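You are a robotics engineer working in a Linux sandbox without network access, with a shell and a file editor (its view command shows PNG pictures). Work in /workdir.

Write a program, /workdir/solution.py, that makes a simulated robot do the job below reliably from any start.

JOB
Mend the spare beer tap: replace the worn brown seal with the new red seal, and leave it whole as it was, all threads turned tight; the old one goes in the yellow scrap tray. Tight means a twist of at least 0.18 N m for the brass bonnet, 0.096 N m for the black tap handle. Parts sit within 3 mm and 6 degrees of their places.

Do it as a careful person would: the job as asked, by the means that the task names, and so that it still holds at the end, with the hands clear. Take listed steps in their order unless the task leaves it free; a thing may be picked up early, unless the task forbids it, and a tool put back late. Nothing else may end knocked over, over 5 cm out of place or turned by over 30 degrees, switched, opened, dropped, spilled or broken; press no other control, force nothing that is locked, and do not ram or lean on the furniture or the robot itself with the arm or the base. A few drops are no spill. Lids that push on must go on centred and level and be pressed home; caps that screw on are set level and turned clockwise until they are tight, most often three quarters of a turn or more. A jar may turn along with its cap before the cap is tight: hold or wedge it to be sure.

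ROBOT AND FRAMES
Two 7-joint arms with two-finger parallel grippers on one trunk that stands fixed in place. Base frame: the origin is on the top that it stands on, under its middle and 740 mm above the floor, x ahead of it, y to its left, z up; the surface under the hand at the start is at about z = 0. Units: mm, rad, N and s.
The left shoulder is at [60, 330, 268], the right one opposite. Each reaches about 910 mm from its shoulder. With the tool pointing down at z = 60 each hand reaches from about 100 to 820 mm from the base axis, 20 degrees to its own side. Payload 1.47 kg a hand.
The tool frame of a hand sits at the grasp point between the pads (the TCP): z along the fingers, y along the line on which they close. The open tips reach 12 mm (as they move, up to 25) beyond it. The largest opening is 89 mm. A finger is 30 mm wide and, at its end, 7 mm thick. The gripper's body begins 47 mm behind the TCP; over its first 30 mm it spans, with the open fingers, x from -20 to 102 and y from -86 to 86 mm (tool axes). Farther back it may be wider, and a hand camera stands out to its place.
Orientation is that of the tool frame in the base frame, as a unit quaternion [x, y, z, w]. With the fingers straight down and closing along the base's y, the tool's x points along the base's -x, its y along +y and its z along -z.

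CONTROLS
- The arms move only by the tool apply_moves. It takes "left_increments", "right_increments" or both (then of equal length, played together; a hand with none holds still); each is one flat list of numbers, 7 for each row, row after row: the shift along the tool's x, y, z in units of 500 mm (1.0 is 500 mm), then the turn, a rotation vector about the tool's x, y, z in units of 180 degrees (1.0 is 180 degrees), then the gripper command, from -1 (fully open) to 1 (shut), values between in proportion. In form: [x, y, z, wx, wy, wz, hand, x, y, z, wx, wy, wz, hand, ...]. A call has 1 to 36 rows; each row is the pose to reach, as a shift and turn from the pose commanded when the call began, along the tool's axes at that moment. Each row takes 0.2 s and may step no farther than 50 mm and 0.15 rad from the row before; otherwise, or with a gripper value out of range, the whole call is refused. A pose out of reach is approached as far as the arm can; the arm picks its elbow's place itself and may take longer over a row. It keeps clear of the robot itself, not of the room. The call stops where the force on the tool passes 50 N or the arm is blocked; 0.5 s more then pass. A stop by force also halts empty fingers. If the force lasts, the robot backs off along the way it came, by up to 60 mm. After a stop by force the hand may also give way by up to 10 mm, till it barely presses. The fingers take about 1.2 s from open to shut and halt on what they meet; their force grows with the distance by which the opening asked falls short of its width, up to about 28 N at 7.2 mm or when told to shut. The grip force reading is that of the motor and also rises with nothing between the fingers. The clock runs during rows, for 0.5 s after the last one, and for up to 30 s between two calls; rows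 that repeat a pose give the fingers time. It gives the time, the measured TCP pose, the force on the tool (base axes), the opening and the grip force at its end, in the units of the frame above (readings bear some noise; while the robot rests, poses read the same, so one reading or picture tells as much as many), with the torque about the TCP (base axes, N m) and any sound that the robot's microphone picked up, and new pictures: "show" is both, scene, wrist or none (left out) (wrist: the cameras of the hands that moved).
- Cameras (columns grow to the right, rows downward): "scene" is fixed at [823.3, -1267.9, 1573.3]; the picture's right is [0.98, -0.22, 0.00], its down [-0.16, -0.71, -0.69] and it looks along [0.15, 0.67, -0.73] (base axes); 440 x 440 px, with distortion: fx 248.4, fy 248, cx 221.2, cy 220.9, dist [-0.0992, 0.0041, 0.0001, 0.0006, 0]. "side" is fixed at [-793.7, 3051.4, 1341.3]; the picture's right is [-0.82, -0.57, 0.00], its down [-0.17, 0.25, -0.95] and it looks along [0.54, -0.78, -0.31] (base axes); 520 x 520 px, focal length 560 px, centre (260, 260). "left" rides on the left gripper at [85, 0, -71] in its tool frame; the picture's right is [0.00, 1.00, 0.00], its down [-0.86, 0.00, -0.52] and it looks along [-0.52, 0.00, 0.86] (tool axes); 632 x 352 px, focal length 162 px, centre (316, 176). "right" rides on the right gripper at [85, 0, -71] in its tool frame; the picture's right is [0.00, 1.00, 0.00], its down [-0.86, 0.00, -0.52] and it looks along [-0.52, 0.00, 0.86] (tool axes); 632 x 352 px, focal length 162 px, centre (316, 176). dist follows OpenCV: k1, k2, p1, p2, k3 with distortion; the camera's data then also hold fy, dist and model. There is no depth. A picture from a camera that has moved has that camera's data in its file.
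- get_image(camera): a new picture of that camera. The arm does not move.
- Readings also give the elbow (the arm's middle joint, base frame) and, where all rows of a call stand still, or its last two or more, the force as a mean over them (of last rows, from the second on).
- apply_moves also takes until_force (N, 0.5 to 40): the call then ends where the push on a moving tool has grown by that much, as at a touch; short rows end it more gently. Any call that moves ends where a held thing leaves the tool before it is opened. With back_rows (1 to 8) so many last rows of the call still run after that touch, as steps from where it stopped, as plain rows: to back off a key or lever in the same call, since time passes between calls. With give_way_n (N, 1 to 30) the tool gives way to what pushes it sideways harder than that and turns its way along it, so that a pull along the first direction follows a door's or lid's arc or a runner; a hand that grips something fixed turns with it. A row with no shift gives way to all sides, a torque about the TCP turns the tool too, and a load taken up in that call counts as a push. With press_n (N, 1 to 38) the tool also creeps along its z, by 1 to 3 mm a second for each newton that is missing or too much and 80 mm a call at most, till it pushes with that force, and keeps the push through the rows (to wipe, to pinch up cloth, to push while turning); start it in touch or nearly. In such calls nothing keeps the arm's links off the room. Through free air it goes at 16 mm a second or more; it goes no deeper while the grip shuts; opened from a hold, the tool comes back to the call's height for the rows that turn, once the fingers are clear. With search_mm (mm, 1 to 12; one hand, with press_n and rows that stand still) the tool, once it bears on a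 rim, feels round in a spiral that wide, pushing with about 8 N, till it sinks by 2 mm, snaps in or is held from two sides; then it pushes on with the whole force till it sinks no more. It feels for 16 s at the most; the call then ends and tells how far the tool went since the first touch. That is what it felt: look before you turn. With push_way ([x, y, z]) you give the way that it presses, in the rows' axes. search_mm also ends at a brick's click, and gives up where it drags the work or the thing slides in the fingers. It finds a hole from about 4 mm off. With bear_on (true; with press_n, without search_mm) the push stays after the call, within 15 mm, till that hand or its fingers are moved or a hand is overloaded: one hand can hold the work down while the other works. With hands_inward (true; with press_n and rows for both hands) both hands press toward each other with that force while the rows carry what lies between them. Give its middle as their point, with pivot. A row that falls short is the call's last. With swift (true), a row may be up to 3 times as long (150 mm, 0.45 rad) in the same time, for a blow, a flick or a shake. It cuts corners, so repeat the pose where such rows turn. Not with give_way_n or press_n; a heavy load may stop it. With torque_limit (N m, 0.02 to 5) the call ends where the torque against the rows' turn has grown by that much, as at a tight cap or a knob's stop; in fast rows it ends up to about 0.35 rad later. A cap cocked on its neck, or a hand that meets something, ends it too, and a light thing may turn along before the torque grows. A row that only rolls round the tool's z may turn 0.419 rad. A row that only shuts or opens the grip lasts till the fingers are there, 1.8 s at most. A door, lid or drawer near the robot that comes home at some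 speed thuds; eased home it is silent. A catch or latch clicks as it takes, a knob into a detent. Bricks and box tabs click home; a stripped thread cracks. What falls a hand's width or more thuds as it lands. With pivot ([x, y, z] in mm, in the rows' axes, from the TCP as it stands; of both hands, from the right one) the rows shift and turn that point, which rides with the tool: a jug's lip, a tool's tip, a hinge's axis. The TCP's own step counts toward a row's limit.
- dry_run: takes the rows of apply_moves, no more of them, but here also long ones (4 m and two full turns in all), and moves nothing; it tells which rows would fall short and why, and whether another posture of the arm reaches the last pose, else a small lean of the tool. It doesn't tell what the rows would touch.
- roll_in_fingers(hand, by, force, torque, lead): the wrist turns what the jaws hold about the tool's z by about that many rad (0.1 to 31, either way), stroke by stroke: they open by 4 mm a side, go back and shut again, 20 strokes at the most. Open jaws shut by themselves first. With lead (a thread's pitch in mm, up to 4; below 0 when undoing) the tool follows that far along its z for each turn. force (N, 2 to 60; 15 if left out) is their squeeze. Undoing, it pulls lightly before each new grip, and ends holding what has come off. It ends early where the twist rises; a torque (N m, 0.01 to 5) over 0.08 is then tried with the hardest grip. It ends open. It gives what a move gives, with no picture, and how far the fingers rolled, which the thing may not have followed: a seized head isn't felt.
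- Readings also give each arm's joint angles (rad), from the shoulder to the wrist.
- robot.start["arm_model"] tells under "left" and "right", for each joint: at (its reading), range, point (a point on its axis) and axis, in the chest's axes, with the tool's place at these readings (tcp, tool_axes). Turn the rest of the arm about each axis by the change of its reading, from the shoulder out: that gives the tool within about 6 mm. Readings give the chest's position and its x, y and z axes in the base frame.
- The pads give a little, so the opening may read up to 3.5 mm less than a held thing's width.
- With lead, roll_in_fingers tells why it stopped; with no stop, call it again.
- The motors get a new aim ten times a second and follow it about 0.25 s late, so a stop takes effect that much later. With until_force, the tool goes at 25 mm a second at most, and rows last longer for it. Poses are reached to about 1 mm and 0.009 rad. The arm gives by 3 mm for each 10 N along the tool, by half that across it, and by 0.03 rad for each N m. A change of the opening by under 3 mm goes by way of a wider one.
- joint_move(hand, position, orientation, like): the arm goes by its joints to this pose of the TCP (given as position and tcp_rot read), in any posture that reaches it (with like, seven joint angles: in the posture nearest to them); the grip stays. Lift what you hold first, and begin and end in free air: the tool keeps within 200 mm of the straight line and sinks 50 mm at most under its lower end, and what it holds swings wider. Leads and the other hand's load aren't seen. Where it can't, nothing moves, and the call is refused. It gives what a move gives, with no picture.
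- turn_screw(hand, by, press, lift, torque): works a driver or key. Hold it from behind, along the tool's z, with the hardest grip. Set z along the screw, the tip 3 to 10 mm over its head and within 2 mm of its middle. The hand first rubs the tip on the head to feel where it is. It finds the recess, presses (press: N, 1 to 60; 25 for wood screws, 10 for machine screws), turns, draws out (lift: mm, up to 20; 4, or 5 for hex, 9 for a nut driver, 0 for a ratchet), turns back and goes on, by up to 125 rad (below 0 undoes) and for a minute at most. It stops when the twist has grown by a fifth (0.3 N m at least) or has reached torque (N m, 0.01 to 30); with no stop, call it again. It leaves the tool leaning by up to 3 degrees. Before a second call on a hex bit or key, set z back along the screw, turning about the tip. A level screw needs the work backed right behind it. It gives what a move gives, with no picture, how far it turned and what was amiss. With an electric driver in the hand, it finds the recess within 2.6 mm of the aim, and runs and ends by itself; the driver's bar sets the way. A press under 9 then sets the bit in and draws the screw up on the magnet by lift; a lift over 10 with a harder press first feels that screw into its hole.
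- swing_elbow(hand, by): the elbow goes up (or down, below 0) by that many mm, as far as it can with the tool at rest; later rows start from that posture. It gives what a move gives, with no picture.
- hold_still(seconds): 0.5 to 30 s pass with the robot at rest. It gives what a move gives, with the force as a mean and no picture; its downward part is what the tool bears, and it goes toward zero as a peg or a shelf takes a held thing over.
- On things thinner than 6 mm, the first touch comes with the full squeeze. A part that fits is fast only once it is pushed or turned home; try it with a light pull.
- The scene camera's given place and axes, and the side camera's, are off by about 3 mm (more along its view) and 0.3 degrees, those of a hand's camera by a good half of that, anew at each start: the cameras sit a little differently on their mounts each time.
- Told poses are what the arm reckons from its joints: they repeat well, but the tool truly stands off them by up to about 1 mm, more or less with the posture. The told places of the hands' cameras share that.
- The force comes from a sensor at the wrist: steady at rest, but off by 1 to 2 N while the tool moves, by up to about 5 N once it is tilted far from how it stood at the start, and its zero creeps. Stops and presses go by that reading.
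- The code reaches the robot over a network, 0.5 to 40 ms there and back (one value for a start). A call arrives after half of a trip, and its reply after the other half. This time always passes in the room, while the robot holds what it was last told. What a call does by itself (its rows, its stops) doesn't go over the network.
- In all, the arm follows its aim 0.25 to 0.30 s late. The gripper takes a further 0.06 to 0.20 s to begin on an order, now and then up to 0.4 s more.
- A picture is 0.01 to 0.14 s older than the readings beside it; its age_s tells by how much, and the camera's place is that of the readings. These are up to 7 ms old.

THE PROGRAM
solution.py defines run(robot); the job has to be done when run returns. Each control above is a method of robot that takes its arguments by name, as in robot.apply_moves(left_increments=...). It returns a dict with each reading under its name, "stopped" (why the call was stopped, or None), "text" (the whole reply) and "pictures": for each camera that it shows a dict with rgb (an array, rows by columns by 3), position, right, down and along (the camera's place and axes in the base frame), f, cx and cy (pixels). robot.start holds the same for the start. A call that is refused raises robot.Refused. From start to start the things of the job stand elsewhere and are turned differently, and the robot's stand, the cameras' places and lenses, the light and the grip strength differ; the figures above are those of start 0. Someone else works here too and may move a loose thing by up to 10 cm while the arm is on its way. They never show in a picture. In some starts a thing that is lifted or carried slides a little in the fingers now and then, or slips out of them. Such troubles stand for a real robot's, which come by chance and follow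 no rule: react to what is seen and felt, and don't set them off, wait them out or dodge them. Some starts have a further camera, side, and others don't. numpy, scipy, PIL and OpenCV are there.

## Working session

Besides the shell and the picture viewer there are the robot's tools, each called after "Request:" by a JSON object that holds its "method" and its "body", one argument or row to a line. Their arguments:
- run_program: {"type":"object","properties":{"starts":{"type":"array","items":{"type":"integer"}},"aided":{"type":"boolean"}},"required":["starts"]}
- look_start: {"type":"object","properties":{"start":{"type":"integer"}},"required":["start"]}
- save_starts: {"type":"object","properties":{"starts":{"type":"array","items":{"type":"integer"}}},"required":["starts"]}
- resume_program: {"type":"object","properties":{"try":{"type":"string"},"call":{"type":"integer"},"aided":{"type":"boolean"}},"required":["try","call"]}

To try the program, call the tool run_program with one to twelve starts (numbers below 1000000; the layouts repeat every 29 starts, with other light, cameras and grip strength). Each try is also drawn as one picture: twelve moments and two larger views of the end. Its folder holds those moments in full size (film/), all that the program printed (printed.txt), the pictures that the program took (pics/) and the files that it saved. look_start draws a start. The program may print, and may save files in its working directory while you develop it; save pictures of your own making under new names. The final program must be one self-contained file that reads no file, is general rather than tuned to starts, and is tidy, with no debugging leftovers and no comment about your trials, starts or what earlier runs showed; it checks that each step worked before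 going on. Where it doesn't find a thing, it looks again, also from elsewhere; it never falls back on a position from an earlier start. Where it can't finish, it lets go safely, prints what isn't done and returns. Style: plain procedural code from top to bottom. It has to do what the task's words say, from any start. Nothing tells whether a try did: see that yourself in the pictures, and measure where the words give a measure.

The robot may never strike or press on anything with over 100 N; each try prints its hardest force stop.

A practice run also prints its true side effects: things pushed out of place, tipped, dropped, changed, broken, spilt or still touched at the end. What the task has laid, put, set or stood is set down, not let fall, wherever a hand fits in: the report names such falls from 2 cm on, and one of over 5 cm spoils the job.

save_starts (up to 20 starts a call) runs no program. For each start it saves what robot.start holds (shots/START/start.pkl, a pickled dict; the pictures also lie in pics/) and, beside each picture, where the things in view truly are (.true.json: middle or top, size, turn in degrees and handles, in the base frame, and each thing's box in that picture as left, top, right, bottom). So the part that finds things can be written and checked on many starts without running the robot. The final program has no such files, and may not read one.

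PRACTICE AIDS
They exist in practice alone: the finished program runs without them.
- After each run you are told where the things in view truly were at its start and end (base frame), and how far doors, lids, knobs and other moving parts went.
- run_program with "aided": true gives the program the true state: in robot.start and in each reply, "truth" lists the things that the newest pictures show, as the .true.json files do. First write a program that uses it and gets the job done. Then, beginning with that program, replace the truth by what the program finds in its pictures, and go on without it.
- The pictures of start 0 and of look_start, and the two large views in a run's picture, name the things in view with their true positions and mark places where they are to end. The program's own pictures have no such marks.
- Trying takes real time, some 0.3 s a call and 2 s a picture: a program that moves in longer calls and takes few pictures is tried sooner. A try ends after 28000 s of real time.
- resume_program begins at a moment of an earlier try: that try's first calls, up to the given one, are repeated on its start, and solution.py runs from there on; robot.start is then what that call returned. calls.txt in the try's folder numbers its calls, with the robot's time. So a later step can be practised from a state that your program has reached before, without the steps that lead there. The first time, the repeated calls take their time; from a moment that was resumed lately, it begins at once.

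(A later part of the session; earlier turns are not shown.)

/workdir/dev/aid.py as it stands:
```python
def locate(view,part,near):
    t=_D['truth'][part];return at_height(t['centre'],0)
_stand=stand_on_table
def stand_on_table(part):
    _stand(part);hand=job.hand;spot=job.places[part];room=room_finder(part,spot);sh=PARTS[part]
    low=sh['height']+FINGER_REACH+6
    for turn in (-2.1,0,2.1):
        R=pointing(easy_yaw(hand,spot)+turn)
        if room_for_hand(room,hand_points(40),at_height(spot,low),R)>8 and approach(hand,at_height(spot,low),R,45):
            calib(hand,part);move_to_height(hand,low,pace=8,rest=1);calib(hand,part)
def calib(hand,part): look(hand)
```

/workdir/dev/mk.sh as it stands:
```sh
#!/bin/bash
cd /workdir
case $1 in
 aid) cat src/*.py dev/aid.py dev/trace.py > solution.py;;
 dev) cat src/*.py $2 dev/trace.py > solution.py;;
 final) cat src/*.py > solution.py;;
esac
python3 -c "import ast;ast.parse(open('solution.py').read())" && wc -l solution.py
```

```bash
cd /workdir; cat src/40_map* src/50_find*
```

```text
# ---------------------------------------------------------------- room to move

def map_cells():
    return np.stack(np.meshgrid(MAP_X, MAP_Y, indexing="ij"), axis=-1)


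def cell_of(points):
    return (np.clip(np.rint((points[..., 0] - MAP_X[0]) / CELL).astype(int), 0, len(MAP_X) - 1),
            np.clip(np.rint((points[..., 1] - MAP_Y[0]) / CELL).astype(int), 0, len(MAP_Y) - 1))


def add_to_map(view):
    """Lower the map of heights wherever this view sees past a point to the table or to something known to be low."""
    cells = map_cells()
    near = apart(cells, view.position) < 1.4 * view.position[2]
    for level in MAP_LEVELS[MAP_LEVELS < view.position[2] - 60]:
        lower = np.any([coloured_like(view, thing) for thing, top in LOW_THINGS.items() if top <= level], axis=0)
        open_cells = near & (job.heights > level)
        pixels = project(view, np.c_[cells[open_cells], np.full(open_cells.sum(), level)])
        job.heights[open_cells] = np.where(marked(ndimage.median_filter(lower, 3), pixels), level, job.heights[open_cells])


def tray_depth(points):
    """How far points lie within the tray's rim, as seen from above; below 0 outside it."""
    across = np.abs((points[..., :2] - job.tray.middle[:2]) @ job.tray.axes.T)
    return (np.array(TRAY_SIZE[:2]) / 2 - across).min(axis=-1)


def plate_depth(points):
    """How far points lie within the edge of the tap's foot plate; below 0 outside it."""
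    axes = np.array([job.to_column, job.to_column[::-1] * [-1, 1]])
    return 45 - np.abs((points[..., :2] - job.axis - 65 * job.to_column) @ axes.T).max(axis=-1)


def floor_under(place):
    return TRAY_FLOOR if tray_depth(place) > 0 else PLATE_TOP if plate_depth(place) > 0 else 0.0


def rods(skip):
    """The tap, the tray's walls and the loose parts, but for one, as rods: (one end, other end, radius)."""
    def point(back, height):
        return at_height(job.axis + back * job.to_column, height)

    found = [(point(65, 0), point(65, 100), 24), (point(38, 87), point(45, 87), 21),     # column and flange
             (point(45, 87), point(-20, 87), 13), (point(0, 97), point(0, 112), 18),    # body
             (point(-25, 85), point(-42, 68), 8), (point(-42, 68), point(-47, 36), 7),  # spout
             (point(0, 112), point(0, STEM_TOP), 6)]
    if "handle" in job.on_tap:
        found.append((point(0, STEM_TOP), point(0, 226), 15))
    corners = job.tray.middle[:2] + np.array([(1, 1), (1, -1), (-1, -1), (-1, 1)]) * TRAY_SIZE[:2] / 2 @ job.tray.axes
    found += [(at_height(corners[side - 1], height), at_height(corners[side], height), 4)
              for side in range(4) for height in (8, 22)]
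    for part, (foot, upward) in job.places.items():
        if part != skip:
            radius = PARTS[part]["width"] / 2 + (12 if part == "handle" else 2)
            found.append((foot - 4 * upward, foot + (PARTS[part]["height"] - 8) * upward, radius))
    return found


def footprint(part):
    """Mask of the map's cells that a loose part hides."""
    return apart(map_cells(), waist_of(part, job.places[part])) < PARTS[part]["width"] / 2 + 10


def room_finder(part):
    """A function that tells how much room there is round points, with this part left out."""
    cells = map_cells()
    ceiling = np.where(plate_depth(cells) > -13, MAP_LEVELS[1], TALLEST)
    ceiling[(apart(cells, job.axis - 15 * job.to_column) < 45) | (tray_depth(cells) > -8)] = 0
    heights = np.where(plate_depth(cells) > 0, MAP_LEVELS[1], np.minimum(job.heights, ceiling))
    if part in job.places:
        heights[footprint(part)] = 0
    distances = np.array([ndimage.distance_transform_edt(heights <= level) - ndimage.distance_transform_edt(heights > level)
                          for level in MAP_LEVELS])
    distances = CELL * (distances - np.sign(distances) / 2)
    obstacles = rods(part)

    def room(points):
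        level = np.maximum(np.searchsorted(MAP_LEVELS, points[..., 2], "right") - 1, 0)
        least = np.where(points[..., 2] > TALLEST, 1e3, distances[(level, *cell_of(points))])
        for start, end, radius in obstacles:
            share = np.clip((points - start) @ (end - start) / ((end - start) @ (end - start)), 0, 1)
            nearest = start + share[..., None] * (end - start)
            least = np.minimum(least, np.linalg.norm(points - nearest, axis=-1) - radius)
        return least

    return room


def hand_points(width):
    """Points all through the gripper, the gap between its fingers, its camera and the wrist, in the tool frame."""
    boxes = gripper_boxes(width) + [((-15, 15), (-width / 2, width / 2), (-10, FINGER_REACH)),
                                    ((20, 70), (-42, 42), (-115, -47)), ((70, 104), (-42, 42), (-115, -66)),
                                    ((-48, 48), (-48, 48), (-290, -150))]
    clouds = []
    for box in boxes:
        spacing = 7 if box[2][1] > -20 else 17
        ticks = [np.linspace(low, high, int(abs(high - low) / spacing) + 2) for low, high in box]
        clouds.append(np.array(np.meshgrid(*ticks)).reshape(3, -1).T)
    return np.concatenate(clouds)


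def room_for_hand(room, cloud, position, rotation):
    """The least room round the hand at a pose and on its way there."""
    points, entry = rotation.apply(cloud), lead_in(position, rotation)
    return min(room(points + station).min() for station in [*np.linspace(position, entry, 4), entry + 40 * UP])


def is_ring(part):
    return "twist" not in PARTS[part]


def waist_of(part, pose):
    return pose.foot + PARTS[part]["waist"] * pose.upward


def tip_drop(rotation):
    """How far the lowest corner of the finger tips lies under the TCP."""
    across, _, fingers = rotation.as_matrix().T
    return 15 * abs(across[2]) - FINGER_REACH * fingers[2]


def resting_pose(part, place, rest, direction):
    """The pose of a part that rests with its waist over a place, tilted toward a level direction."""
    tilt, height = rest
    upward = Rotation.from_euler("ZY", [heading(direction), tilt]).apply(UP)
    return Pose(place + height * UP - PARTS[part]["waist"] * upward, upward)


def best_rest(part, upward):
    """The most upright rest into which a part with this axis in the tool frame can be put, and the lean for that."""
    shape = PARTS[part]
    standing = np.arctan2(-upward[0], -upward[2])
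    choices = []
    for rest in shape["rests"]:
        exact = min(wrapped(standing + rest[0]), wrapped(standing - rest[0]), key=abs)
        lean = np.clip(np.clip(exact, *EASY_LEANS), exact - shape["settle"], exact + shape["settle"])
        choices.append((max(0, min(LEANS) - lean - 0.05, lean - max(LEANS) - 0.03), rest, lean))
    return min(choices)[1:]


def grip_position(part, pose, rotation):
    """Where the TCP must be to grip a part. A leaning hand takes a flat ring with the lower corner of its pads."""
    shape = PARTS[part]
    across, _, fingers = rotation.as_matrix().T
    waist, upright = waist_of(part, pose), pose.upward[2] > 0.5
    pinch = (FINGER_REACH - 4) * fingers
    if upright and is_ring(part):
        pinch = pinch - 10 * np.sign(round(across[2], 1)) * across
    tips = floor_under(waist) + (shape["grip"] - FINGER_REACH if upright else TIP_CLEARANCE)
    return at_height(waist - pinch, tips + tip_drop(rotation))


def grips(part, pose):
    """(rank, position, rotation) of the grips on a part. The rank begins with the tilt at which it can be put down."""
    for yaw in YAWS if abs(pose.upward[2]) > 0.5 else heading(pose.upward) + np.array([0, np.pi]):
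        for lean in LEANS:
            rotation = pointing(yaw, lean)
            rest, next_lean = best_rest(part, rotation.inv().apply(pose.upward))
            yield (rest[0], round(max(abs(lean), abs(next_lean)), 2)), grip_position(part, pose, rotation), rotation


def way_back(rotation):
    """The level way along which a leaning hand draws a ring into the open."""
    back = at_height(rotation.apply(-UP), 0)
    return 45 * back / np.linalg.norm(back)


def wall_grips(part):
    """(rank, position, rotation) that put a finger's lower corner over a flat ring's hole, with a free way back."""
    foot, room, cloud = job.places[part].foot, room_finder(part), hand_points(WALL_JAWS)
    for yaw, lean, side in product(YAWS, [lean for lean in LEANS if abs(lean) > 0.5], (1, -1)):
        rotation = pointing(yaw, lean)
        corner = [15 * np.sign(lean), side * (WALL_JAWS + 7) / 2, FINGER_REACH]
        position, way = foot + (RING["height"] + 1) * UP - rotation.apply(corner), way_back(rotation)
        track = np.linspace(foot + way / 3, foot + way, 5) + RING["height"] * UP
        if room(track).min() > 8 and room(position + way + rotation.apply(cloud)).min() > 0:
            yield 0, position, rotation


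def mishaps_at(position, rotation):
    """How often something has gone wrong with a hand in about this pose."""
    return sum(apart(position, where) < 80 and (rotation * turn.inv()).magnitude() < 0.3 for where, turn in job.mishaps)


def ways_to_reach(part, hands, choices, least_room, jaws=None):
    """Those ranked poses for handling a part that have room and reach, as (hand, position, rotation), the best first."""
    room, cloud = room_finder(part), hand_points(jaws or PARTS[part]["width"] + FINGER_ROOM)
    if job.load:
        cloud = np.r_[cloud, load_points()]
    doubtful = []
    for _, group in groupby(sorted(choices, key=first), first):
        ways = [(room_for_hand(room, cloud, position, rotation), position, rotation) for _, position, rotation in group]
        for hand in hands:
            easy = pointing(easy_yaw(hand, ways[0][1])).inv()
            for spare, position, rotation in sorted(ways, key=lambda way: 2 * (easy * way[2]).magnitude() - min(way[0], 25)):
                if spare > least_room and has_posture_for(hand, position, rotation):
                    if spare > AMPLE_ROOM and not mishaps_at(position, rotation):
                        yield hand, position, rotation
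                    else:
                        doubtful.append(((mishaps_at(position, rotation), -spare), hand, position, rotation))
    for way in sorted(doubtful, key=first):
        yield way[1:]


def ways_to_set_down(place, least_room):
    """(position, rotation, pose of the part) for putting the carried part down, so that it can be righted if need be."""
    load = job.load
    rest, lean = best_rest(load.part, load.upward)
    choices = []
    for yaw, tilt in product(YAWS, (0, 0.35, -0.35) if tray_depth(place) > 0 else [0]):
        rotation = pointing(yaw, lean + tilt)
        position = place + rest[1] * UP - rotation.apply(waist_of(load.part, load))
        choices.append((abs(tilt), at_height(position, max(position[2], place[2] + tip_drop(rotation))), rotation))
    for _, position, rotation in list(ways_to_reach(load.part, [load.hand], choices, least_room)):
        pose = resting_pose(load.part, place, rest, rotation.apply(load.upward))
        righting = (grip for grip in grips(load.part, pose) if grip[0][0] < rest[0])
        if rest[0] == 0 or any(ways_to_reach(load.part, HANDS, righting, 2 * AMPLE_ROOM)):
            yield position, rotation, pose


def free_spots(part, hands):
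    """Bare places near the tap where these hands can stand a part, the best first."""
    room = room_finder(part)
    offsets = np.mgrid[-240:241:20, -300:301:20, 0:1].reshape(3, -1).T
    spots = at_height(job.axis, 0) + offsets
    merit = (np.minimum(room(spots + UP), 55) + 0.6 * np.minimum(room(spots + 80 * UP), 120)
             - 0.1 * apart(spots, job.axis) - 0.3 * np.maximum(220 - spots[:, 0], 0)
             - 0.4 * np.maximum(300 - apart(spots, shoulder(other(job.hand))), 0))
    if part == "handle":
        for place in [job.tray.middle, *(pose.foot for pose in job.places.values())]:
            merit += 0.5 * np.minimum(apart(spots, place), 170)
        for share in (0.2, 0.4, 0.6, 0.8):
            merit -= 4 * np.maximum(35 - room(at_height(job.axis, 200) + share * offsets), 0)
    merit[(room(spots + UP) < 30) | (tray_depth(spots) > -30)] = -np.inf
    while merit.max() > -np.inf:
        spot = spots[merit.argmax()]
        merit[merit.argmax()] = -np.inf
        if all(has_posture_for(hand, spot + shift + RING["grip"] * UP, pointing(easy_yaw(hand, spot)))
               for hand in hands for shift in ([20, 20, 0], [20, -20, 0], [-20, 20, 0], [-20, -20, 0])):
            merit[apart(spots, spot) < 45] = -np.inf
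            yield spot


# ---------------------------------------------------------------- finding things

def spot_tap(views, around, span, step):
    """The place where the views best show a slim black handle over a brass bonnet, and how well (up to 1)."""
    ticks = [np.arange(-reach, reach + step, step) for reach in span]
    places = np.array(np.meshgrid(*ticks, [0.0])).reshape(3, -1).T + at_height(around, 0)
    total, seen = np.zeros(len(places)), np.zeros(len(places))
    for view in views:
        black, brass = coloured_like(view, "black"), coloured_like(view, "bonnet")
        brass = ndimage.binary_closing(brass, iterations=2)
        toward = at_height(view.position, 0) - places
        toward /= np.linalg.norm(toward, axis=1, keepdims=True) + 1e-9
        beside = np.cross(toward, UP)

        def share(mask, offsets):
            return np.mean([marked(mask, project(view, places + front * toward + side * beside + height * UP))
                            for front, side, height in offsets], axis=0)

        handle = [(0, side, height) for side in (-9, 0, 9) for height in (195, 210, 225)] + [(-7, 0, 230)]
        air = [(0, side, height) for side in (-22, 22) for height in (210, 228)] + [(-22, 0, 238)]
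        bonnet = [(14, 0, 108), (14, 0, 118), (10, 10, 114), (10, -10, 114), (2, 14, 114), (2, -14, 114)]
        visible = share(view.free, handle + bonnet) > 0.9
        total += visible * (0.6 * share(black, handle) + 0.4 * share(brass, bonnet) - 0.4 * share(black, air))
        seen += visible
    score = total / np.maximum(seen, 2)
    return places[score >= score.max() - 0.03].mean(axis=0)[:2] if step < 2 else places[score.argmax(), :2], score.max()


def spot_column(views):
    """The direction from the tap's stem to its dark column."""
    ways = compass(180)
    tops = at_height(job.axis, 108) + 65 * ways[:, None] + 17 * ways[None, ::15]
    score = sum(marked(coloured_like(view, "black"), project(view, tops)).mean(axis=1) for view in views)
    way = ways[score > 0.9 * score.max()].mean(axis=0)[:2]
    return way / np.linalg.norm(way)


def look_round(hand, place):
    """Views from high over a place, with the hand turned to several sides."""
    return [look(hand) for turn in (-2.3, -0.8, 0.8, 2.3)
            if travel(hand, at_height(place, 310), pointing(easy_yaw(hand, place) + turn))]


def lookouts(near):
    """(hand, place) from which to search the table, the nearest to this place first."""
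    places = [np.array([x, y]) for x in (220.0, 400.0) for y in np.arange(-600.0, 601.0, 200.0)]
    return [(nearer_hand(place), place) for place in sorted(places, key=lambda place: apart(place, near))]


def strain(hand, place):
    """How far a place lies outside the ring in which a hand works with ease."""
    distance = apart(place, shoulder(hand))
    return max(0, 265 - distance, distance - 570) + 0.03 * abs(distance - 430)


def nearer_hand(place):
    return min(HANDS, key=lambda hand: strain(hand, place) + 6 * (hand in job.aside))


def find_tap():
    """Find the tap and map the table round it. Returns the views taken."""
    views = [make_view(hand, job.reading["pictures"][hand]) if hand in job.reading["pictures"] else look(hand)
             for hand in HANDS]
    elsewhere = lookouts((measured("left")[0] + measured("right")[0]) / 2)
    while True:
        guess, score = spot_tap(views, (350, 0), (250, 750), 5)
        if score > 0.25:
            job.hand = nearer_hand(guess)
            close = look_round(job.hand, guess)
            views += close
            job.axis, score = spot_tap(close, guess, (45, 45), 1)
            if score > 0.6:
                break
        if not elsewhere:
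            raise Unfinished("the tap was not found")
        views += look_round(*elsewhere.pop(0))
    job.to_column = spot_column(close)
    for view in views:
        add_to_map(view)
    return views[::-1]


def spot_tray(views):
    """The middle of the yellow tray's floor and the directions of its sides, if a view shows the whole tray."""
    found = [(16, None)]
    for view in views:
        mask = ndimage.binary_closing(ndimage.binary_opening(coloured_like(view, "tray")), iterations=2)
        in_sight = ndimage.binary_erosion(view.free, iterations=4)
        for outline in cv2.findContours(mask.astype(np.uint8), cv2.RETR_EXTERNAL, cv2.CHAIN_APPROX_NONE)[0]:
            rim = on_plane(view, outline[:, 0], TRAY_SIZE[2] - 4)[:, :2].astype(np.float32)
            if cv2.contourArea(rim) > 0.55 * TRAY_SIZE[0] * TRAY_SIZE[1] and marked(in_sight, outline).all():
                middle, sides, angle = cv2.minAreaRect(rim)
                turn = Rotation.from_euler("z", angle + 90 * (sides[1] > sides[0]), degrees=True)
                tray = SimpleNamespace(middle=at_height(middle, TRAY_FLOOR), axes=turn.as_matrix()[:2, :2].T)
                found.append((np.abs(np.sort(sides)[::-1] - TRAY_SIZE[:2]).max(), tray))
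    return min(found, key=first)[1]


def ground_share(view, place, radii, *grounds):
    """The share of circles round a place that is coloured like one of these grounds, of what is in sight."""
    pixels = project(view, np.concatenate([place + radius * compass(36) for radius in radii]))
    bare = np.any([marked(coloured_like(view, ground), pixels) for ground in grounds], axis=0)
    return (bare.sum() + 1) / (marked(view.free, pixels).sum() + 1)


def stances(view, part, pixel, room=None):
    """The poses in which a part may rest with its waist at a pixel: upright and, if it fell, in its other rests.

    With room, those are left out that lie in or behind something that was there before.
    """
    for tilt, height in PARTS[part]["rests"][:None if part in job.dropped else 1]:
        floor = floor_under(on_plane(view, pixel, height))
        place = at_height(on_plane(view, pixel, floor + height), floor)
        sight = np.linspace(on_plane(view, pixel, floor + max(height, 10)), view.position, 80)
        if room is None or room(np.r_[sight, [place + 10 * UP]]).min() > 2:
            for direction in compass(48 if np.sin(tilt) > 0.5 else 1):
                yield resting_pose(part, place, (tilt, height), direction)


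def patches(view, part):
    """The pixels over the table that lie amid a patch of a part's colour and roughly its width."""
    mask = ndimage.binary_fill_holes(coloured_like(view, part))
    inset = cv2.GaussianBlur(cv2.distanceTransform(mask.astype(np.uint8), cv2.DIST_L2, 5), (0, 0), 1)
    peaks = (inset > 1) & (inset == ndimage.maximum_filter(inset, 9))
    pixels = np.argwhere(peaks)[:, ::-1]
    places = on_plane(view, pixels, PARTS[part]["width"] / 2)
    sizes = 2 * inset[peaks] * ((places - view.position) @ view.axes[2]) / view.focal[0] / PARTS[part]["width"]
    return pixels[(sizes > 0.3) & (sizes < 2) & (places[:, 0] > 30) & (places[:, 0] < 680)
                  & (apart(places, view.position) < 1.4 * view.position[2])]


def spot_part(views, part, wary=True):
    """The pose in which the views best show a part on the table, or None. Its last known place is favoured.

    When wary, a part that has been handled is looked for only where the table was bare before.
    """
    last = waist_of(part, job.places[part])
    room = room_finder(part) if wary and part != "new seal" else None
    found = []
    for view in views:
        choices = [stances(view, part, pixel, room) for pixel in patches(view, part)]
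        if part not in job.missing and marked(view.free, project(view, last)):
            choices.append(stances(view, part, project(view, last)))
        for poses in choices:
            fits = [best_fit(colour_match, view, part, pose, 12, (2, 0.7)) for pose in poses]
            if not fits:
                continue
            score, pose = max(fits, key=first)
            place = at_height(waist_of(part, pose), 0)
            ground = ground_share(view, place, (28, 40), "table", "tray")
            if score > PARTS[part]["likeness"] and ground > 0.2 and not (wary and is_decoy(view, part, pose)):
                merit = score + 0.2 * ground - 0.1 * np.log1p(apart(place, last) / 50) - 0.08 * misses_at(part, place)
                found.append((merit, view, place, [pose for share, pose in fits if share > score - 0.25]))
    if not found:
        return None
    _, view, place, poses = max(found, key=first)
    job.sightings[part] = list(views) + (job.sightings.get(part, [])[:8] if apart(place, last) < 8 else [])
    pose = poses[0]
    if part in job.dropped:
        pose = max(poses, key=lambda pose: support(part, pose) + 0.1 * pose.upward @ job.places[part].upward)
        pose = best_fit(grain_match, view, part, pose, 7.5, (1.5, 0.5))[1]
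    return best_fit(edge_match, view, part, pose, 3.5, (0.5, 0.1))[1]


def support(part, pose):
    """How well the views taken since a part last moved bear out this pose."""
    return sum(best_fit(grain_match, view, part, pose, 7.5, (1.5, 0.5))[0] for view in job.sightings[part])


def misses_at(part, place):
    """How often a hand has come to this place for a part in vain."""
    return sum(name == part and apart(where, place) < 25 for name, where in job.misses)


def is_decoy(view, part, pose):
    """Whether what looks like a missing part is likely something else, such as a long strip or the pale foot plate."""
    place = waist_of(part, pose)
    strip = is_ring(part) and pose.upward[2] < 0.5 and ground_share(view, place, (23, 29), part) > 0.035
    plate = part == "washer" and plate_depth(place) > 0
    return part in job.missing and (strip or plate or misses_at(part, place) in (5, 9))


def is_hidden(view, part):
    """Whether something stands close by the line of sight to a part's last known place."""
    sight = np.linspace(on_plane(view, project(view, waist_of(part, job.places[part])), 25), view.position, 40)
    return room_finder(part)(sight).min() < 9


def search(name, spots, near, views=()):
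    """Find a thing by the first of these ways that spots it: in the views, from over a place, or from elsewhere."""
    for spot in spots:
        found = spot(views)
        for hand, place in [(job.hand, near), *lookouts(near)[:10]]:
            if found is None:
                found = spot(look_round(hand, place))
        if found is not None:
            return found
    raise Unfinished(f"the {name} was not found")


def find_tray(near, views=()):
    job.tray = search("scrap tray", [spot_tray], near, views)


def find_part(part, views=()):
    spots = [partial(spot_part, part=part, wary=wary) for wary in (True, False)]
    job.places[part] = search(part, spots, job.places[part].foot, views)
    job.missing.discard(part)


def survey():
    """Find the tap, the tray and the new seal, and choose the hand that reaches them best."""
    views = find_tap()
    find_tray(job.axis, views)
    job.places["new seal"] = Pose(at_height(job.axis, 0), UP)
    find_part("new seal", views)
    job.heights[footprint("new seal") | (tray_depth(map_cells()) > -8)] = 0
    places = [job.axis] * 3 + [job.tray.middle, job.places["new seal"].foot]
    job.hand = job.tray_hand = min(HANDS, key=lambda hand: sum(strain(hand, place) for place in places))
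```

```bash
cd /workdir; head -c 29000 src/70_work*
```

```text
# ---------------------------------------------------------------- parts on the table

def hand_for(part):
    """The hand that is to bring a part from the table to where it belongs."""
    return job.tray_hand if part == "worn seal" else job.hand


def set_down(place, ground, least_room, leeway):
    """Put the carried part down on a bare place of the table or the tray. Returns whether that could be done.

    The part may come to bear by leeway higher than its sliding in the fingers accounts for.
    """
    hand, part = job.load.hand, job.load.part
    for position, rotation, pose in islice(ways_to_set_down(place, least_room), 3):
        over = position + (PARTS[part]["slide"] + 7) * UP
        if not approach(hand, over, rotation, 45):
            continue
        if ground_share(look(hand), place, (6, 12, 18, 24), ground) < 0.75:
            return False
        if move(hand, over, pace=5, rest=1, until_force=4):
            return False
        if not -6 < lower_load(position[2]) < PARTS[part]["slide"] + leeway:
            return False
        release(hand)
        job.places[part] = pose
        move(hand, job.aims[hand][0] - 55 * rotation.apply(UP), pace=12, rest=1)
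        return True
    return False


def check_standing(hand, part):
    """Make sure that a part which the hand has just let go of stands upright where it was put."""
    pose = spot_part([look(hand)], part)
    if pose is None or apart(waist_of(part, pose), waist_of(part, job.places[part])) > 25:
        job.missing.add(part)
        job.dropped.add(part)
        raise Setback(f"the {part} is not where it was put")
    job.places[part] = pose
    if pose.upward[2] < 0.5:
        raise Setback(f"the {part} does not stand upright yet")
    job.dropped.discard(part)


def stand_on_table():
    hand, part = job.load.hand, job.load.part
    for tried, spot in enumerate(islice(free_spots(part, {hand, hand_for(part)}), 16)):
        if set_down(spot, "table", AMPLE_ROOM, 3 + 2 * tried):
            return check_standing(hand, part)
    lower_load(0)
    release(hand)
    raise Unfinished(f"there is no free spot for the {part}")


def lay_in_tray():
    hand, part = job.load.hand, job.load.part
    if not set_down(job.tray.middle, "tray", SCANT_ROOM, 3):
        find_tray(job.tray.middle)
        if not set_down(job.tray.middle, "tray", SCANT_ROOM, 3):
            job.tray_hand = other(hand)
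            raise Setback(f"the {hand} hand could not get into the scrap tray")
    check_standing(hand, part)


def missed(part, words):
    """Note that a hand has come for a part in vain, so that the part is looked for again."""
    job.misses.append((part, waist_of(part, job.places[part])))
    job.sightings.pop(part, None)
    job.missing.add(part)
    return Setback(words) if len(job.misses) < 18 else Unfinished(words)


def come_near(part, choices, jaws):
    """Bring whichever hand has room for it, open, to a little short of one of these grips. Returns hand and position.

    After a miss the hand also ventures, by feel, where the map leaves it less room.
    """
    hands = [hand_for(part), other(hand_for(part))]
    least_room = SCANT_ROOM * min(1 + misses_at(part, waist_of(part, job.places[part])), 3)
    for hand, position, rotation in islice(ways_to_reach(part, hands, choices, least_room, jaws), 12):
        withdraw(hand)
        set_jaws(hand, jaws)
        if approach(hand, position, rotation, 60):
            return hand, position
    raise missed(part, f"no hand could get at the {part}")


def reach_for(part, choices, jaws):
    """Bring a hand to one of these grips, looking at the part again on the way down. Returns that hand."""
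    shape = PARTS[part]
    hand, position = come_near(part, choices, jaws)
    rotation = job.aims[hand][1]
    fingers = rotation.apply(UP)
    for _ in range(2 if jaws > WALL_JAWS else 1):   # narrow jaws hide the part from closer by
        view, last = look(hand), job.places[part]
        pose = spot_part([view], part)
        if pose is None and not is_hidden(view, part):
            raise missed(part, f"the {part} is not to be seen where it was")
        pose = job.places[part] = pose or last
        shift = waist_of(part, pose) - waist_of(part, last)
        if pose.upward @ last.upward < 0.93 or np.linalg.norm(shift) > 12:
            raise Setback(f"the {part} does not lie as it was last seen")
        position = position + shift
        plain = pose.upward[2] > 0.5 and fingers[2] < -0.99
        short = shape["height"] - shape["grip"] + FINGER_REACH + 6 if plain else 45
        if move(hand, position - short * fingers, pace=5, rest=1, until_force=4):
            raise missed(part, f"the hand met something on its way to the {part}")
    if move(hand, position, pace=2, rest=1, until_force=2.5):
        if np.linalg.norm(job.aims[hand][0] - position) > 0.6 * shape["slide"]:
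            raise missed(part, f"the fingers met something beside the {part}")
        rise(hand, 0.8)
    return hand


def draw_into_open(part):
    """Take a flat ring by its wall and draw it along, just over the table, to where there is room to grip it."""
    hand = reach_for(part, wall_grips(part), WALL_JAWS)
    start, rotation = job.aims[hand]
    rise(hand, -5, pace=0.7, until_force=1.5)
    set_jaws(hand, 0)
    if not 2 < opening(hand) < 8:
        raise missed(part, f"the fingers missed the {part}'s wall")
    rise(hand, 2.5)
    move(hand, job.aims[hand][0] + way_back(rotation), pace=3, until_force=4)
    place = job.places[part].foot + job.aims[hand][0] - start
    job.places[part] = Pose(at_height(place, floor_under(place)), UP)
    rise(hand, -9, pace=0.7, until_force=1.5)
    set_jaws(hand, WALL_JAWS)
    rise(hand, 7)


def roll_into_open(part):
    """Roll a part that lies on its side a little way under the finger tips, toward where there is more room."""
    room, waist, across = room_finder(part), waist_of(part, job.places[part]), np.cross(job.places[part].upward, UP)
    way = max(across, -across, key=lambda way: room(at_height(waist, 8) + np.linspace(15 * way, 50 * way, 8)).min())
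    position = waist - 12 * way + (PARTS[part]["width"] / 2 + FINGER_REACH + 3) * UP
    hand = reach_for(part, [(0, position, pointing(heading(way) + turn)) for turn in (0, np.pi)], 1.0)
    rise(hand, -7, pace=0.7, until_force=2)
    rise(hand, -1.3)
    move(hand, job.aims[hand][0] + 46 * way, pace=3, until_force=8)
    rise(hand, 5, pace=1)
    job.places[part] = Pose(job.places[part].foot + 23 * way, job.places[part].upward)


def pick_up(part):
    """Take a part from the table. At every other try, one that is hemmed in is first brought into the open."""
    if part in job.missing:
        job.tray = spot_tray(look_round(job.hand, job.tray.middle)) or job.tray
        find_part(part)
    pose = job.places[part]
    if misses_at(part, waist_of(part, pose)) % 2 and not any(ways_to_reach(part, HANDS, grips(part, pose), AMPLE_ROOM)):
        if abs(pose.upward[2]) < 0.5:
            roll_into_open(part)
        elif is_ring(part):
            draw_into_open(part)
    hand = reach_for(part, grips(part, job.places[part]), PARTS[part]["width"] + FINGER_ROOM)
    pose, (position, rotation) = job.places[part], job.aims[hand]
    if not shut_on(hand, part):
        raise missed(part, f"the fingers missed the {part}")
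    hold(hand, part, pose)
    if not draw_out(hand, position - 60 * rotation.apply(UP)):
        move(hand, position, pace=5, until_force=3)
        release(hand)
        job.places[part] = pose
        raise missed(part, f"the {part} caught on something as it was lifted")


def check_tray():
    """Make sure that the worn seal lies in the scrap tray."""
    find_tray(job.tray.middle)
    find_part("worn seal")
    if tray_depth(job.places["worn seal"].foot) < 5:
        pick_up("worn seal")
        lay_in_tray()


# ---------------------------------------------------------------- parts on the tap

def go_over_tap(height, turn):
    """Bring the working hand down the stem's axis to a height, turned clockwise from the wrist's middle."""
    hand = job.hand
    if not travel(hand, at_height(job.axis, height), pointing(easy_yaw(hand, job.axis))):
        raise Unfinished("the tap is out of reach")
    if turn:
        move(hand, roll=turn, roll_pace=0.3)
    move_to_height(hand, height, pace=25, rest=1)


def side_on_turn():
    """The least turn from the wrist's middle at which the fingers stand to either side of the tap's body."""
    return wrapped(2 * (easy_yaw(job.hand, job.axis) - heading(job.to_column))) / 2


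def lower_round(part, height, turn=0.0):
    """Lower the open fingers round a part whose foot is at this height on the stem."""
    hand, shape = job.hand, PARTS[part]
    withdraw(hand)
    set_jaws(hand, shape["width"] + FINGER_ROOM)
    go_over_tap(height + shape["height"] + FINGER_REACH + 25, turn)
    if move_to_height(hand, height + shape["grip"], pace=4, rest=1, until_force=4):
        raise Setback(f"the fingers met something on their way round the {part}")


def grip_anew(part, roll, height=None):
    """Open, roll the wrist about the stem's axis and grip the part on the tap again, at this height if given.

    Returns the twist that the wrist read while the fingers were open.
    """
    hand = job.hand
    release(hand)
    position = at_height(job.axis, height or job.aims[hand][0][2])
    if np.linalg.norm(position - job.aims[hand][0]) > 0.05:
        move(hand, position)
    if roll:
        move(hand, roll=roll, roll_pace=0.4)
    zero = job.reading[hand + "_moment"][2]
    if not shut_on(hand, part):
        lose(part, job.axis)
        raise Setback(f"the {part} is not at its place on the tap")
    return zero


def feel_axis():
    """Find the stem's axis by feel: gripping the screwed-on handle draws the hand to its middle."""
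    lower_round("handle", PARTS["handle"]["seat"])
    closings, offsets = [], []
    for roll in (0, np.pi / 2, -np.pi, np.pi / 2):
        grip_anew("handle", roll)
        position, rotation = measured(job.hand)
        closings.append(rotation.apply([0, 1, 0])[:2])
        offsets.append(closings[-1] @ position[:2])
        job.axis = job.axis + np.linalg.lstsq(closings, offsets - np.dot(closings, job.axis), rcond=0.1)[0]


def align_camera(hand):
    """Learn how the camera sits on a hand from six views of the screwed-on bonnet."""
    pose = Pose(at_height(job.axis, PARTS["bonnet"]["seat"]), UP)
    if not travel(hand, pose.foot, pointing(easy_yaw(hand, job.axis) + 2.1)):
        return
    set_jaws(hand, 60)
    equations, errors = [0.1 * np.eye(3, 5)], [np.zeros(3)]
    for height, roll in ((215, 0), (215, 2.1), (215, 2.1), (155, 0), (155, -2.1), (155, -2.1)):
        move_to_height(hand, height, roll=roll, pace=15, roll_pace=0.4, rest=1)
        view = look(hand)
        ray = pose.foot + 22 * UP - view.position
        seeming_shift = (np.outer(ray / ray[2], UP) - np.eye(3))[:2] @ view.tool[1].as_matrix()
        equations.append(np.c_[seeming_shift, np.eye(2)])
        errors.append(best_fit(edge_match, view, "bonnet", pose, 8, (0.5, 0.1))[1].foot[:2] - job.axis)
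    equations, errors = np.concatenate(equations), np.concatenate(errors)
    fit = optimize.least_squares(lambda guess: equations @ guess - errors, np.zeros(5), loss="soft_l1", f_scale=0.3)
    if np.median(np.abs(fit.fun)) > 0.6:
        raise Setback("the views of the bonnet do not agree")
    job.camera_shifts[hand] += fit.x[:3]


def align_cameras():
    align_camera(other(job.hand))
    align_camera(job.hand)


def comes_away():
    """Pull lightly at what the working hand grips. If it is fast, ease off again."""
    hand = job.hand
    before = tcp_height(hand)
    move_to_height(hand, before + 3, pace=1.5, rest=1)
    if tcp_height(hand) - before > 1.4:
        return True
    move_to_height(hand, before)
    return False


def unscrew(part):
    lower_round(part, PARTS[part]["seat"])
    for stroke in range(9):
        grip_anew(part, STROKE if stroke else STROKE / 2)
        rise(job.hand, PITCH * STROKE / (2 * np.pi), roll=-STROKE)
        if comes_away():
            return
    raise Unfinished(f"the {part} does not come off")


def lift_off_stem(part):
    """Draw the gripped part up and off the stem."""
    hand, shape = job.hand, PARTS[part]
    hold(hand, part, Pose(job.aims[hand][0] - shape["grip"] * UP, UP))
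    job.on_tap.discard(part)
    if not draw_out(hand, at_height(job.aims[hand][0], STEM_TOP + shape["grip"] + 12)):
        release(hand)
        job.on_tap.add(part)
        raise Setback(f"the {part} sticks on the stem")


def take_off(part):
    """Take the topmost part off the tap."""
    if is_ring(part):
        lower_round(part, PARTS[part]["seat"], side_on_turn())
        grip_anew(part, 0)
    else:
        unscrew(part)
    lift_off_stem(part)


def regain_from_stem(part):
    """Feel whether a part that was lost over the tap has come down on the stem, and take it if so."""
    if part not in job.missing & job.dropped or apart(job.places[part].foot, job.axis) > 25:
        return False
    for height in PARTS[part]["perches"]:
        lower_round(part, height, side_on_turn())
        if shut_on(job.hand, part):
            lift_off_stem(part)
            return True
        release(job.hand)
    return False


def feel_slide():
    """How far the carried bonnet or handle has slid in the fingers, by touching its rim down on the stem's top."""
    hand, shape = job.hand, PARTS[job.load.part]
    start, rotation = job.aims[hand]
    move(hand, start + rotation.apply([0, shape["outline"][0][1] - 2, 0]))
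    slide = lower_load(STEM_TOP + shape["grip"])
    rise(hand, 2)
    return max(slide, 0)


def lower_onto_stem(height):
    """Lower the carried part over the stem till the TCP is at this height.

    Where the part catches, the hand feels round the lowest place so far, or in widening circles while
    the part stands flat on the stem's top. A part that goes no lower may have slid in the fingers.
    """
    hand, part = job.hand, job.load.part
    shape = PARTS[part]
    centre, rotation = job.aims[hand]
    slide = shape["slide"] if is_ring(part) else feel_slide()
    overs, places, radius = [], [], 0.0
    while len(overs) < 36:
        for nudge in -radius * compass(1 + round(3.3 * radius)):
            move(hand, at_height(centre + rotation.apply(nudge), job.aims[hand][0][2] + 2))
            overs.append(lower_load(height))
            places.append(measured(hand)[0])
            if -4 < overs[-1] < slide + 1:
                return
            if overs[-1] < min(overs[:-1], default=0) - 0.8:
                break
        if np.ptp(overs) < 0.9 and tcp_height(hand) > STEM_TOP + shape["grip"] - 1:
            radius += 1.5
        else:
            centre, radius = places[np.argmin(overs)], 0.9
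    move(hand, at_height(centre, job.aims[hand][0][2] + 2))
    if not -4 < lower_load(height) < shape["slide"] + 1:
        lift_off_stem(part)
        job.dropped.add(part)
        raise Setback(f"the {part} does not go down the stem")


def tighten(part, zero):
    """Turn a seated part on in small steps till the wrist, at rest, feels it bear twice the twist asked for."""
    hand, twist = job.hand, PARTS[part]["twist"]
    borne = [0.0]
    while len(borne) < 70 and sum(torque > 2 * twist for torque in borne) < 2:
        move(hand, roll=0.04 if borne[-1] < 1.2 * twist else 0.01 if borne[-1] < 2 * twist else 0.0)
        borne.append(job.reading[hand + "_moment"][2] - zero)
    proven = sorted(borne)[-2]
    if proven < 1.2 * twist:
        raise Setback(f"the {part} does not get tight")
    print(f"The {part} is tight: it bore {proven:.2f} N m.")


def screw_on(part):
    """Screw the carried part home from the mouth of its thread."""
    hand, shape = job.hand, PARTS[part]
    turns = 0.0
    rise(hand, -1.2)
    for _ in range(8):
        position, rotation = job.aims[hand]
        pivot = rotation.inv().apply(at_height(job.axis, position[2]) - position)
        seated = rise(hand, -PITCH * STROKE / (2 * np.pi), roll=STROKE, pivot=pivot.tolist(),
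                      torque_limit=0.85 * shape["twist"])
        stroke = rolled_since(rotation, hand)
        turns += stroke / (2 * np.pi)
        if job.load:
            rise(hand, 1.2)
            if comes_away():
                lift_off_stem(part)
                raise Setback(f"the {part}'s thread did not take")
            job.on_tap.add(part)
        zero = grip_anew(part, -stroke, shape["seat"] + shape["grip"] + max(THREAD_LENGTH - PITCH * turns, 0))
        if seated and turns > THREAD_LENGTH / PITCH - 0.5:
            return tighten(part, zero)
    raise Setback(f"the {part} does not screw home")


def put_on():
    """Put the carried part on the tap."""
    hand, part = job.load.hand, job.load.part
    shape = PARTS[part]
    if hand != job.hand or job.load.upward[2] > -0.99:
        raise Setback(f"the {part} needs a better grip for the tap")
    threaded = not is_ring(part)
    go_over_tap(STEM_TOP + shape["grip"] + shape["slide"] + 9, -STROKE / 2 if threaded else side_on_turn())
    lower_onto_stem(shape["seat"] + shape["grip"] + THREAD_LENGTH * threaded)
    if threaded:
        screw_on(part)
    release(hand)
    job.on_tap.add(part)
    rise(hand, 45, pace=12)


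# ---------------------------------------------------------------- the job

def carry(part, deliver):
    """Get a part from wherever it is and deliver it."""
    if part in job.on_tap:
        take_off(part)
    elif not regain_from_stem(part):
        pick_up(part)
    deliver()


def scrap_worn_seal():
    """Lay the worn seal in the scrap tray, unless it is in there already and the fingers cannot get at it."""
    if not any(part == "worn seal" and tray_depth(place) > 5 for part, place in job.misses):
        carry("worn seal", lay_in_tray)


def free_hands():
    """Stand a carried part on the table, let go of anything else and draw both hands up."""
    if job.load:
        stand_on_table()
    for hand in HANDS:
        release(hand)
        withdraw(hand)


def clear_hands():
    for hand in HANDS:
        stand_aside(hand)


def persist(step, *arguments):
    """Do a step, beginning it again with free hands after each setback."""
    for _ in range(40):
        try:
            free_hands()
            return step(*arguments)
        except (Setback, job.robot.Refused) as setback:
            print(f"Trying again: {setback}.")
            job.mishaps += job.aims.values()
    raise Unfinished("there were too many setbacks")


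def begin(robot):
    job.robot, job.reading = robot, robot.start
    job.arms = {hand: {key: np.array(value) for key, value in robot.start["arm_model"][hand].items()}
                for hand in HANDS}
    job.chest = np.array(robot.start["chest position"], float)
    job.aims = {hand: measured(hand) for hand in HANDS}     # the poses last commanded
    job.grips = {hand: float(np.clip(1 - 2 * opening(hand) / FULL_OPENING, -1, 1)) for hand in HANDS}
    job.ways_out = {}           # where a hand that is down at the table came in
    job.aside = set()           # hands that stand out of the way
    job.load = None             # the part that is being carried
    job.camera_shifts = {hand: np.zeros(3) for hand in HANDS}
    job.table_colours = {}
    job.heights = np.full((len(MAP_X), len(MAP_Y)), TALLEST)
    job.on_tap = {"worn seal", "washer", "bonnet", "handle"}
    job.places = {}             # the last known poses of the parts that lie about
    job.missing = set()         # parts that have to be looked for
    job.dropped = set()         # parts that may have toppled
    job.sightings = {}          # the views of each part since it last moved
    job.misses = []             # where a hand has come for a part in vain
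    job.mishaps = []            # the hands' poses at each setback


def run(robot):
    begin(robot)
    steps = [
        ("find the tap, the scrap tray and the new seal", survey),
        ("feel for the tap's axis", feel_axis),
        ("take off the handle", carry, "handle", stand_on_table),
        ("align the hands' cameras", align_cameras),
        ("take off the bonnet", carry, "bonnet", stand_on_table),
        ("take off the washer", carry, "washer", stand_on_table),
        ("lay the worn seal in the scrap tray", scrap_worn_seal),
        ("put on the new seal", carry, "new seal", put_on),
        ("put the washer back", carry, "washer", put_on),
        ("screw the bonnet tight", carry, "bonnet", put_on),
        ("screw the handle tight", carry, "handle", put_on),
        ("check that the worn seal is in the scrap tray", check_tray),
    ]
    try:
        while steps:
            persist(*steps[0][1:])
            steps.pop(0)
        print("The tap is mended.")
    except Unfinished as reason:
        print(f"Stopped, because {reason}. Not done: {'; '.join(step[0] for step in steps)}.")
    try:
        persist(clear_hands)
    except Unfinished as reason:
        print(f"The hands are not clear, because {reason}.")
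```

```bash
cd /workdir; dev/mk.sh dev dev/dump.py; cat dev/t59.py
```

```text
1671 solution.py
import sys,re,glob
for d in sorted(glob.glob('/workdir/runs/'+sys.argv[1])):
    T=open(d+'/trace.txt').read().split('DUMP washer')[1].split('\n');out=[];lean='';kind='';last=''
    for l in T:
        m=re.search(r' ([lr]) washer:(\S+) \[.*?\] e (\S+)',l)
        if m and 'approach' in m[2]: lean=m[1]+str(round(float(m[3])))
        if m and 'draw_into' in m[2] or 'PIC' in l and 'draw_into' in l: kind='W'
        if m and 'roll_into' in m[2]: kind='R'
        m=re.search(r'SPOT washer \(array\(\[(.*?)\]\).*true \(\[(.*?)\], (\d+)',l)
        if m:
            a,b=[[float(x) for x in g.split(',')] for g in m.groups()[:2]];e=((a[0]-b[0])**2+(a[1]-b[1])**2)**.5
            last=f'e{e:.0f}'+(f't{m[3]}' if 5<int(m[3])<175 else '')+('E' if a[2]>11 else '')
        if '#####' in l:
            w=l.split('washer')
            k=[n for n,p in dict(unseen='not to be seen',met='met something beside',way='on its way',wall="'s wall",nohand='no hand',lie='does not lie',missed='missed the washer.',left='left the tool',slip='slipped',caught='caught',OK='RECOV').items() if p in l]
            out.append(f"{kind}{lean}:{last}:{k[0] if k else l[20:50]}");kind=lean=''
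    print(d.split('_')[-1],' '.join(out[:8]))
```

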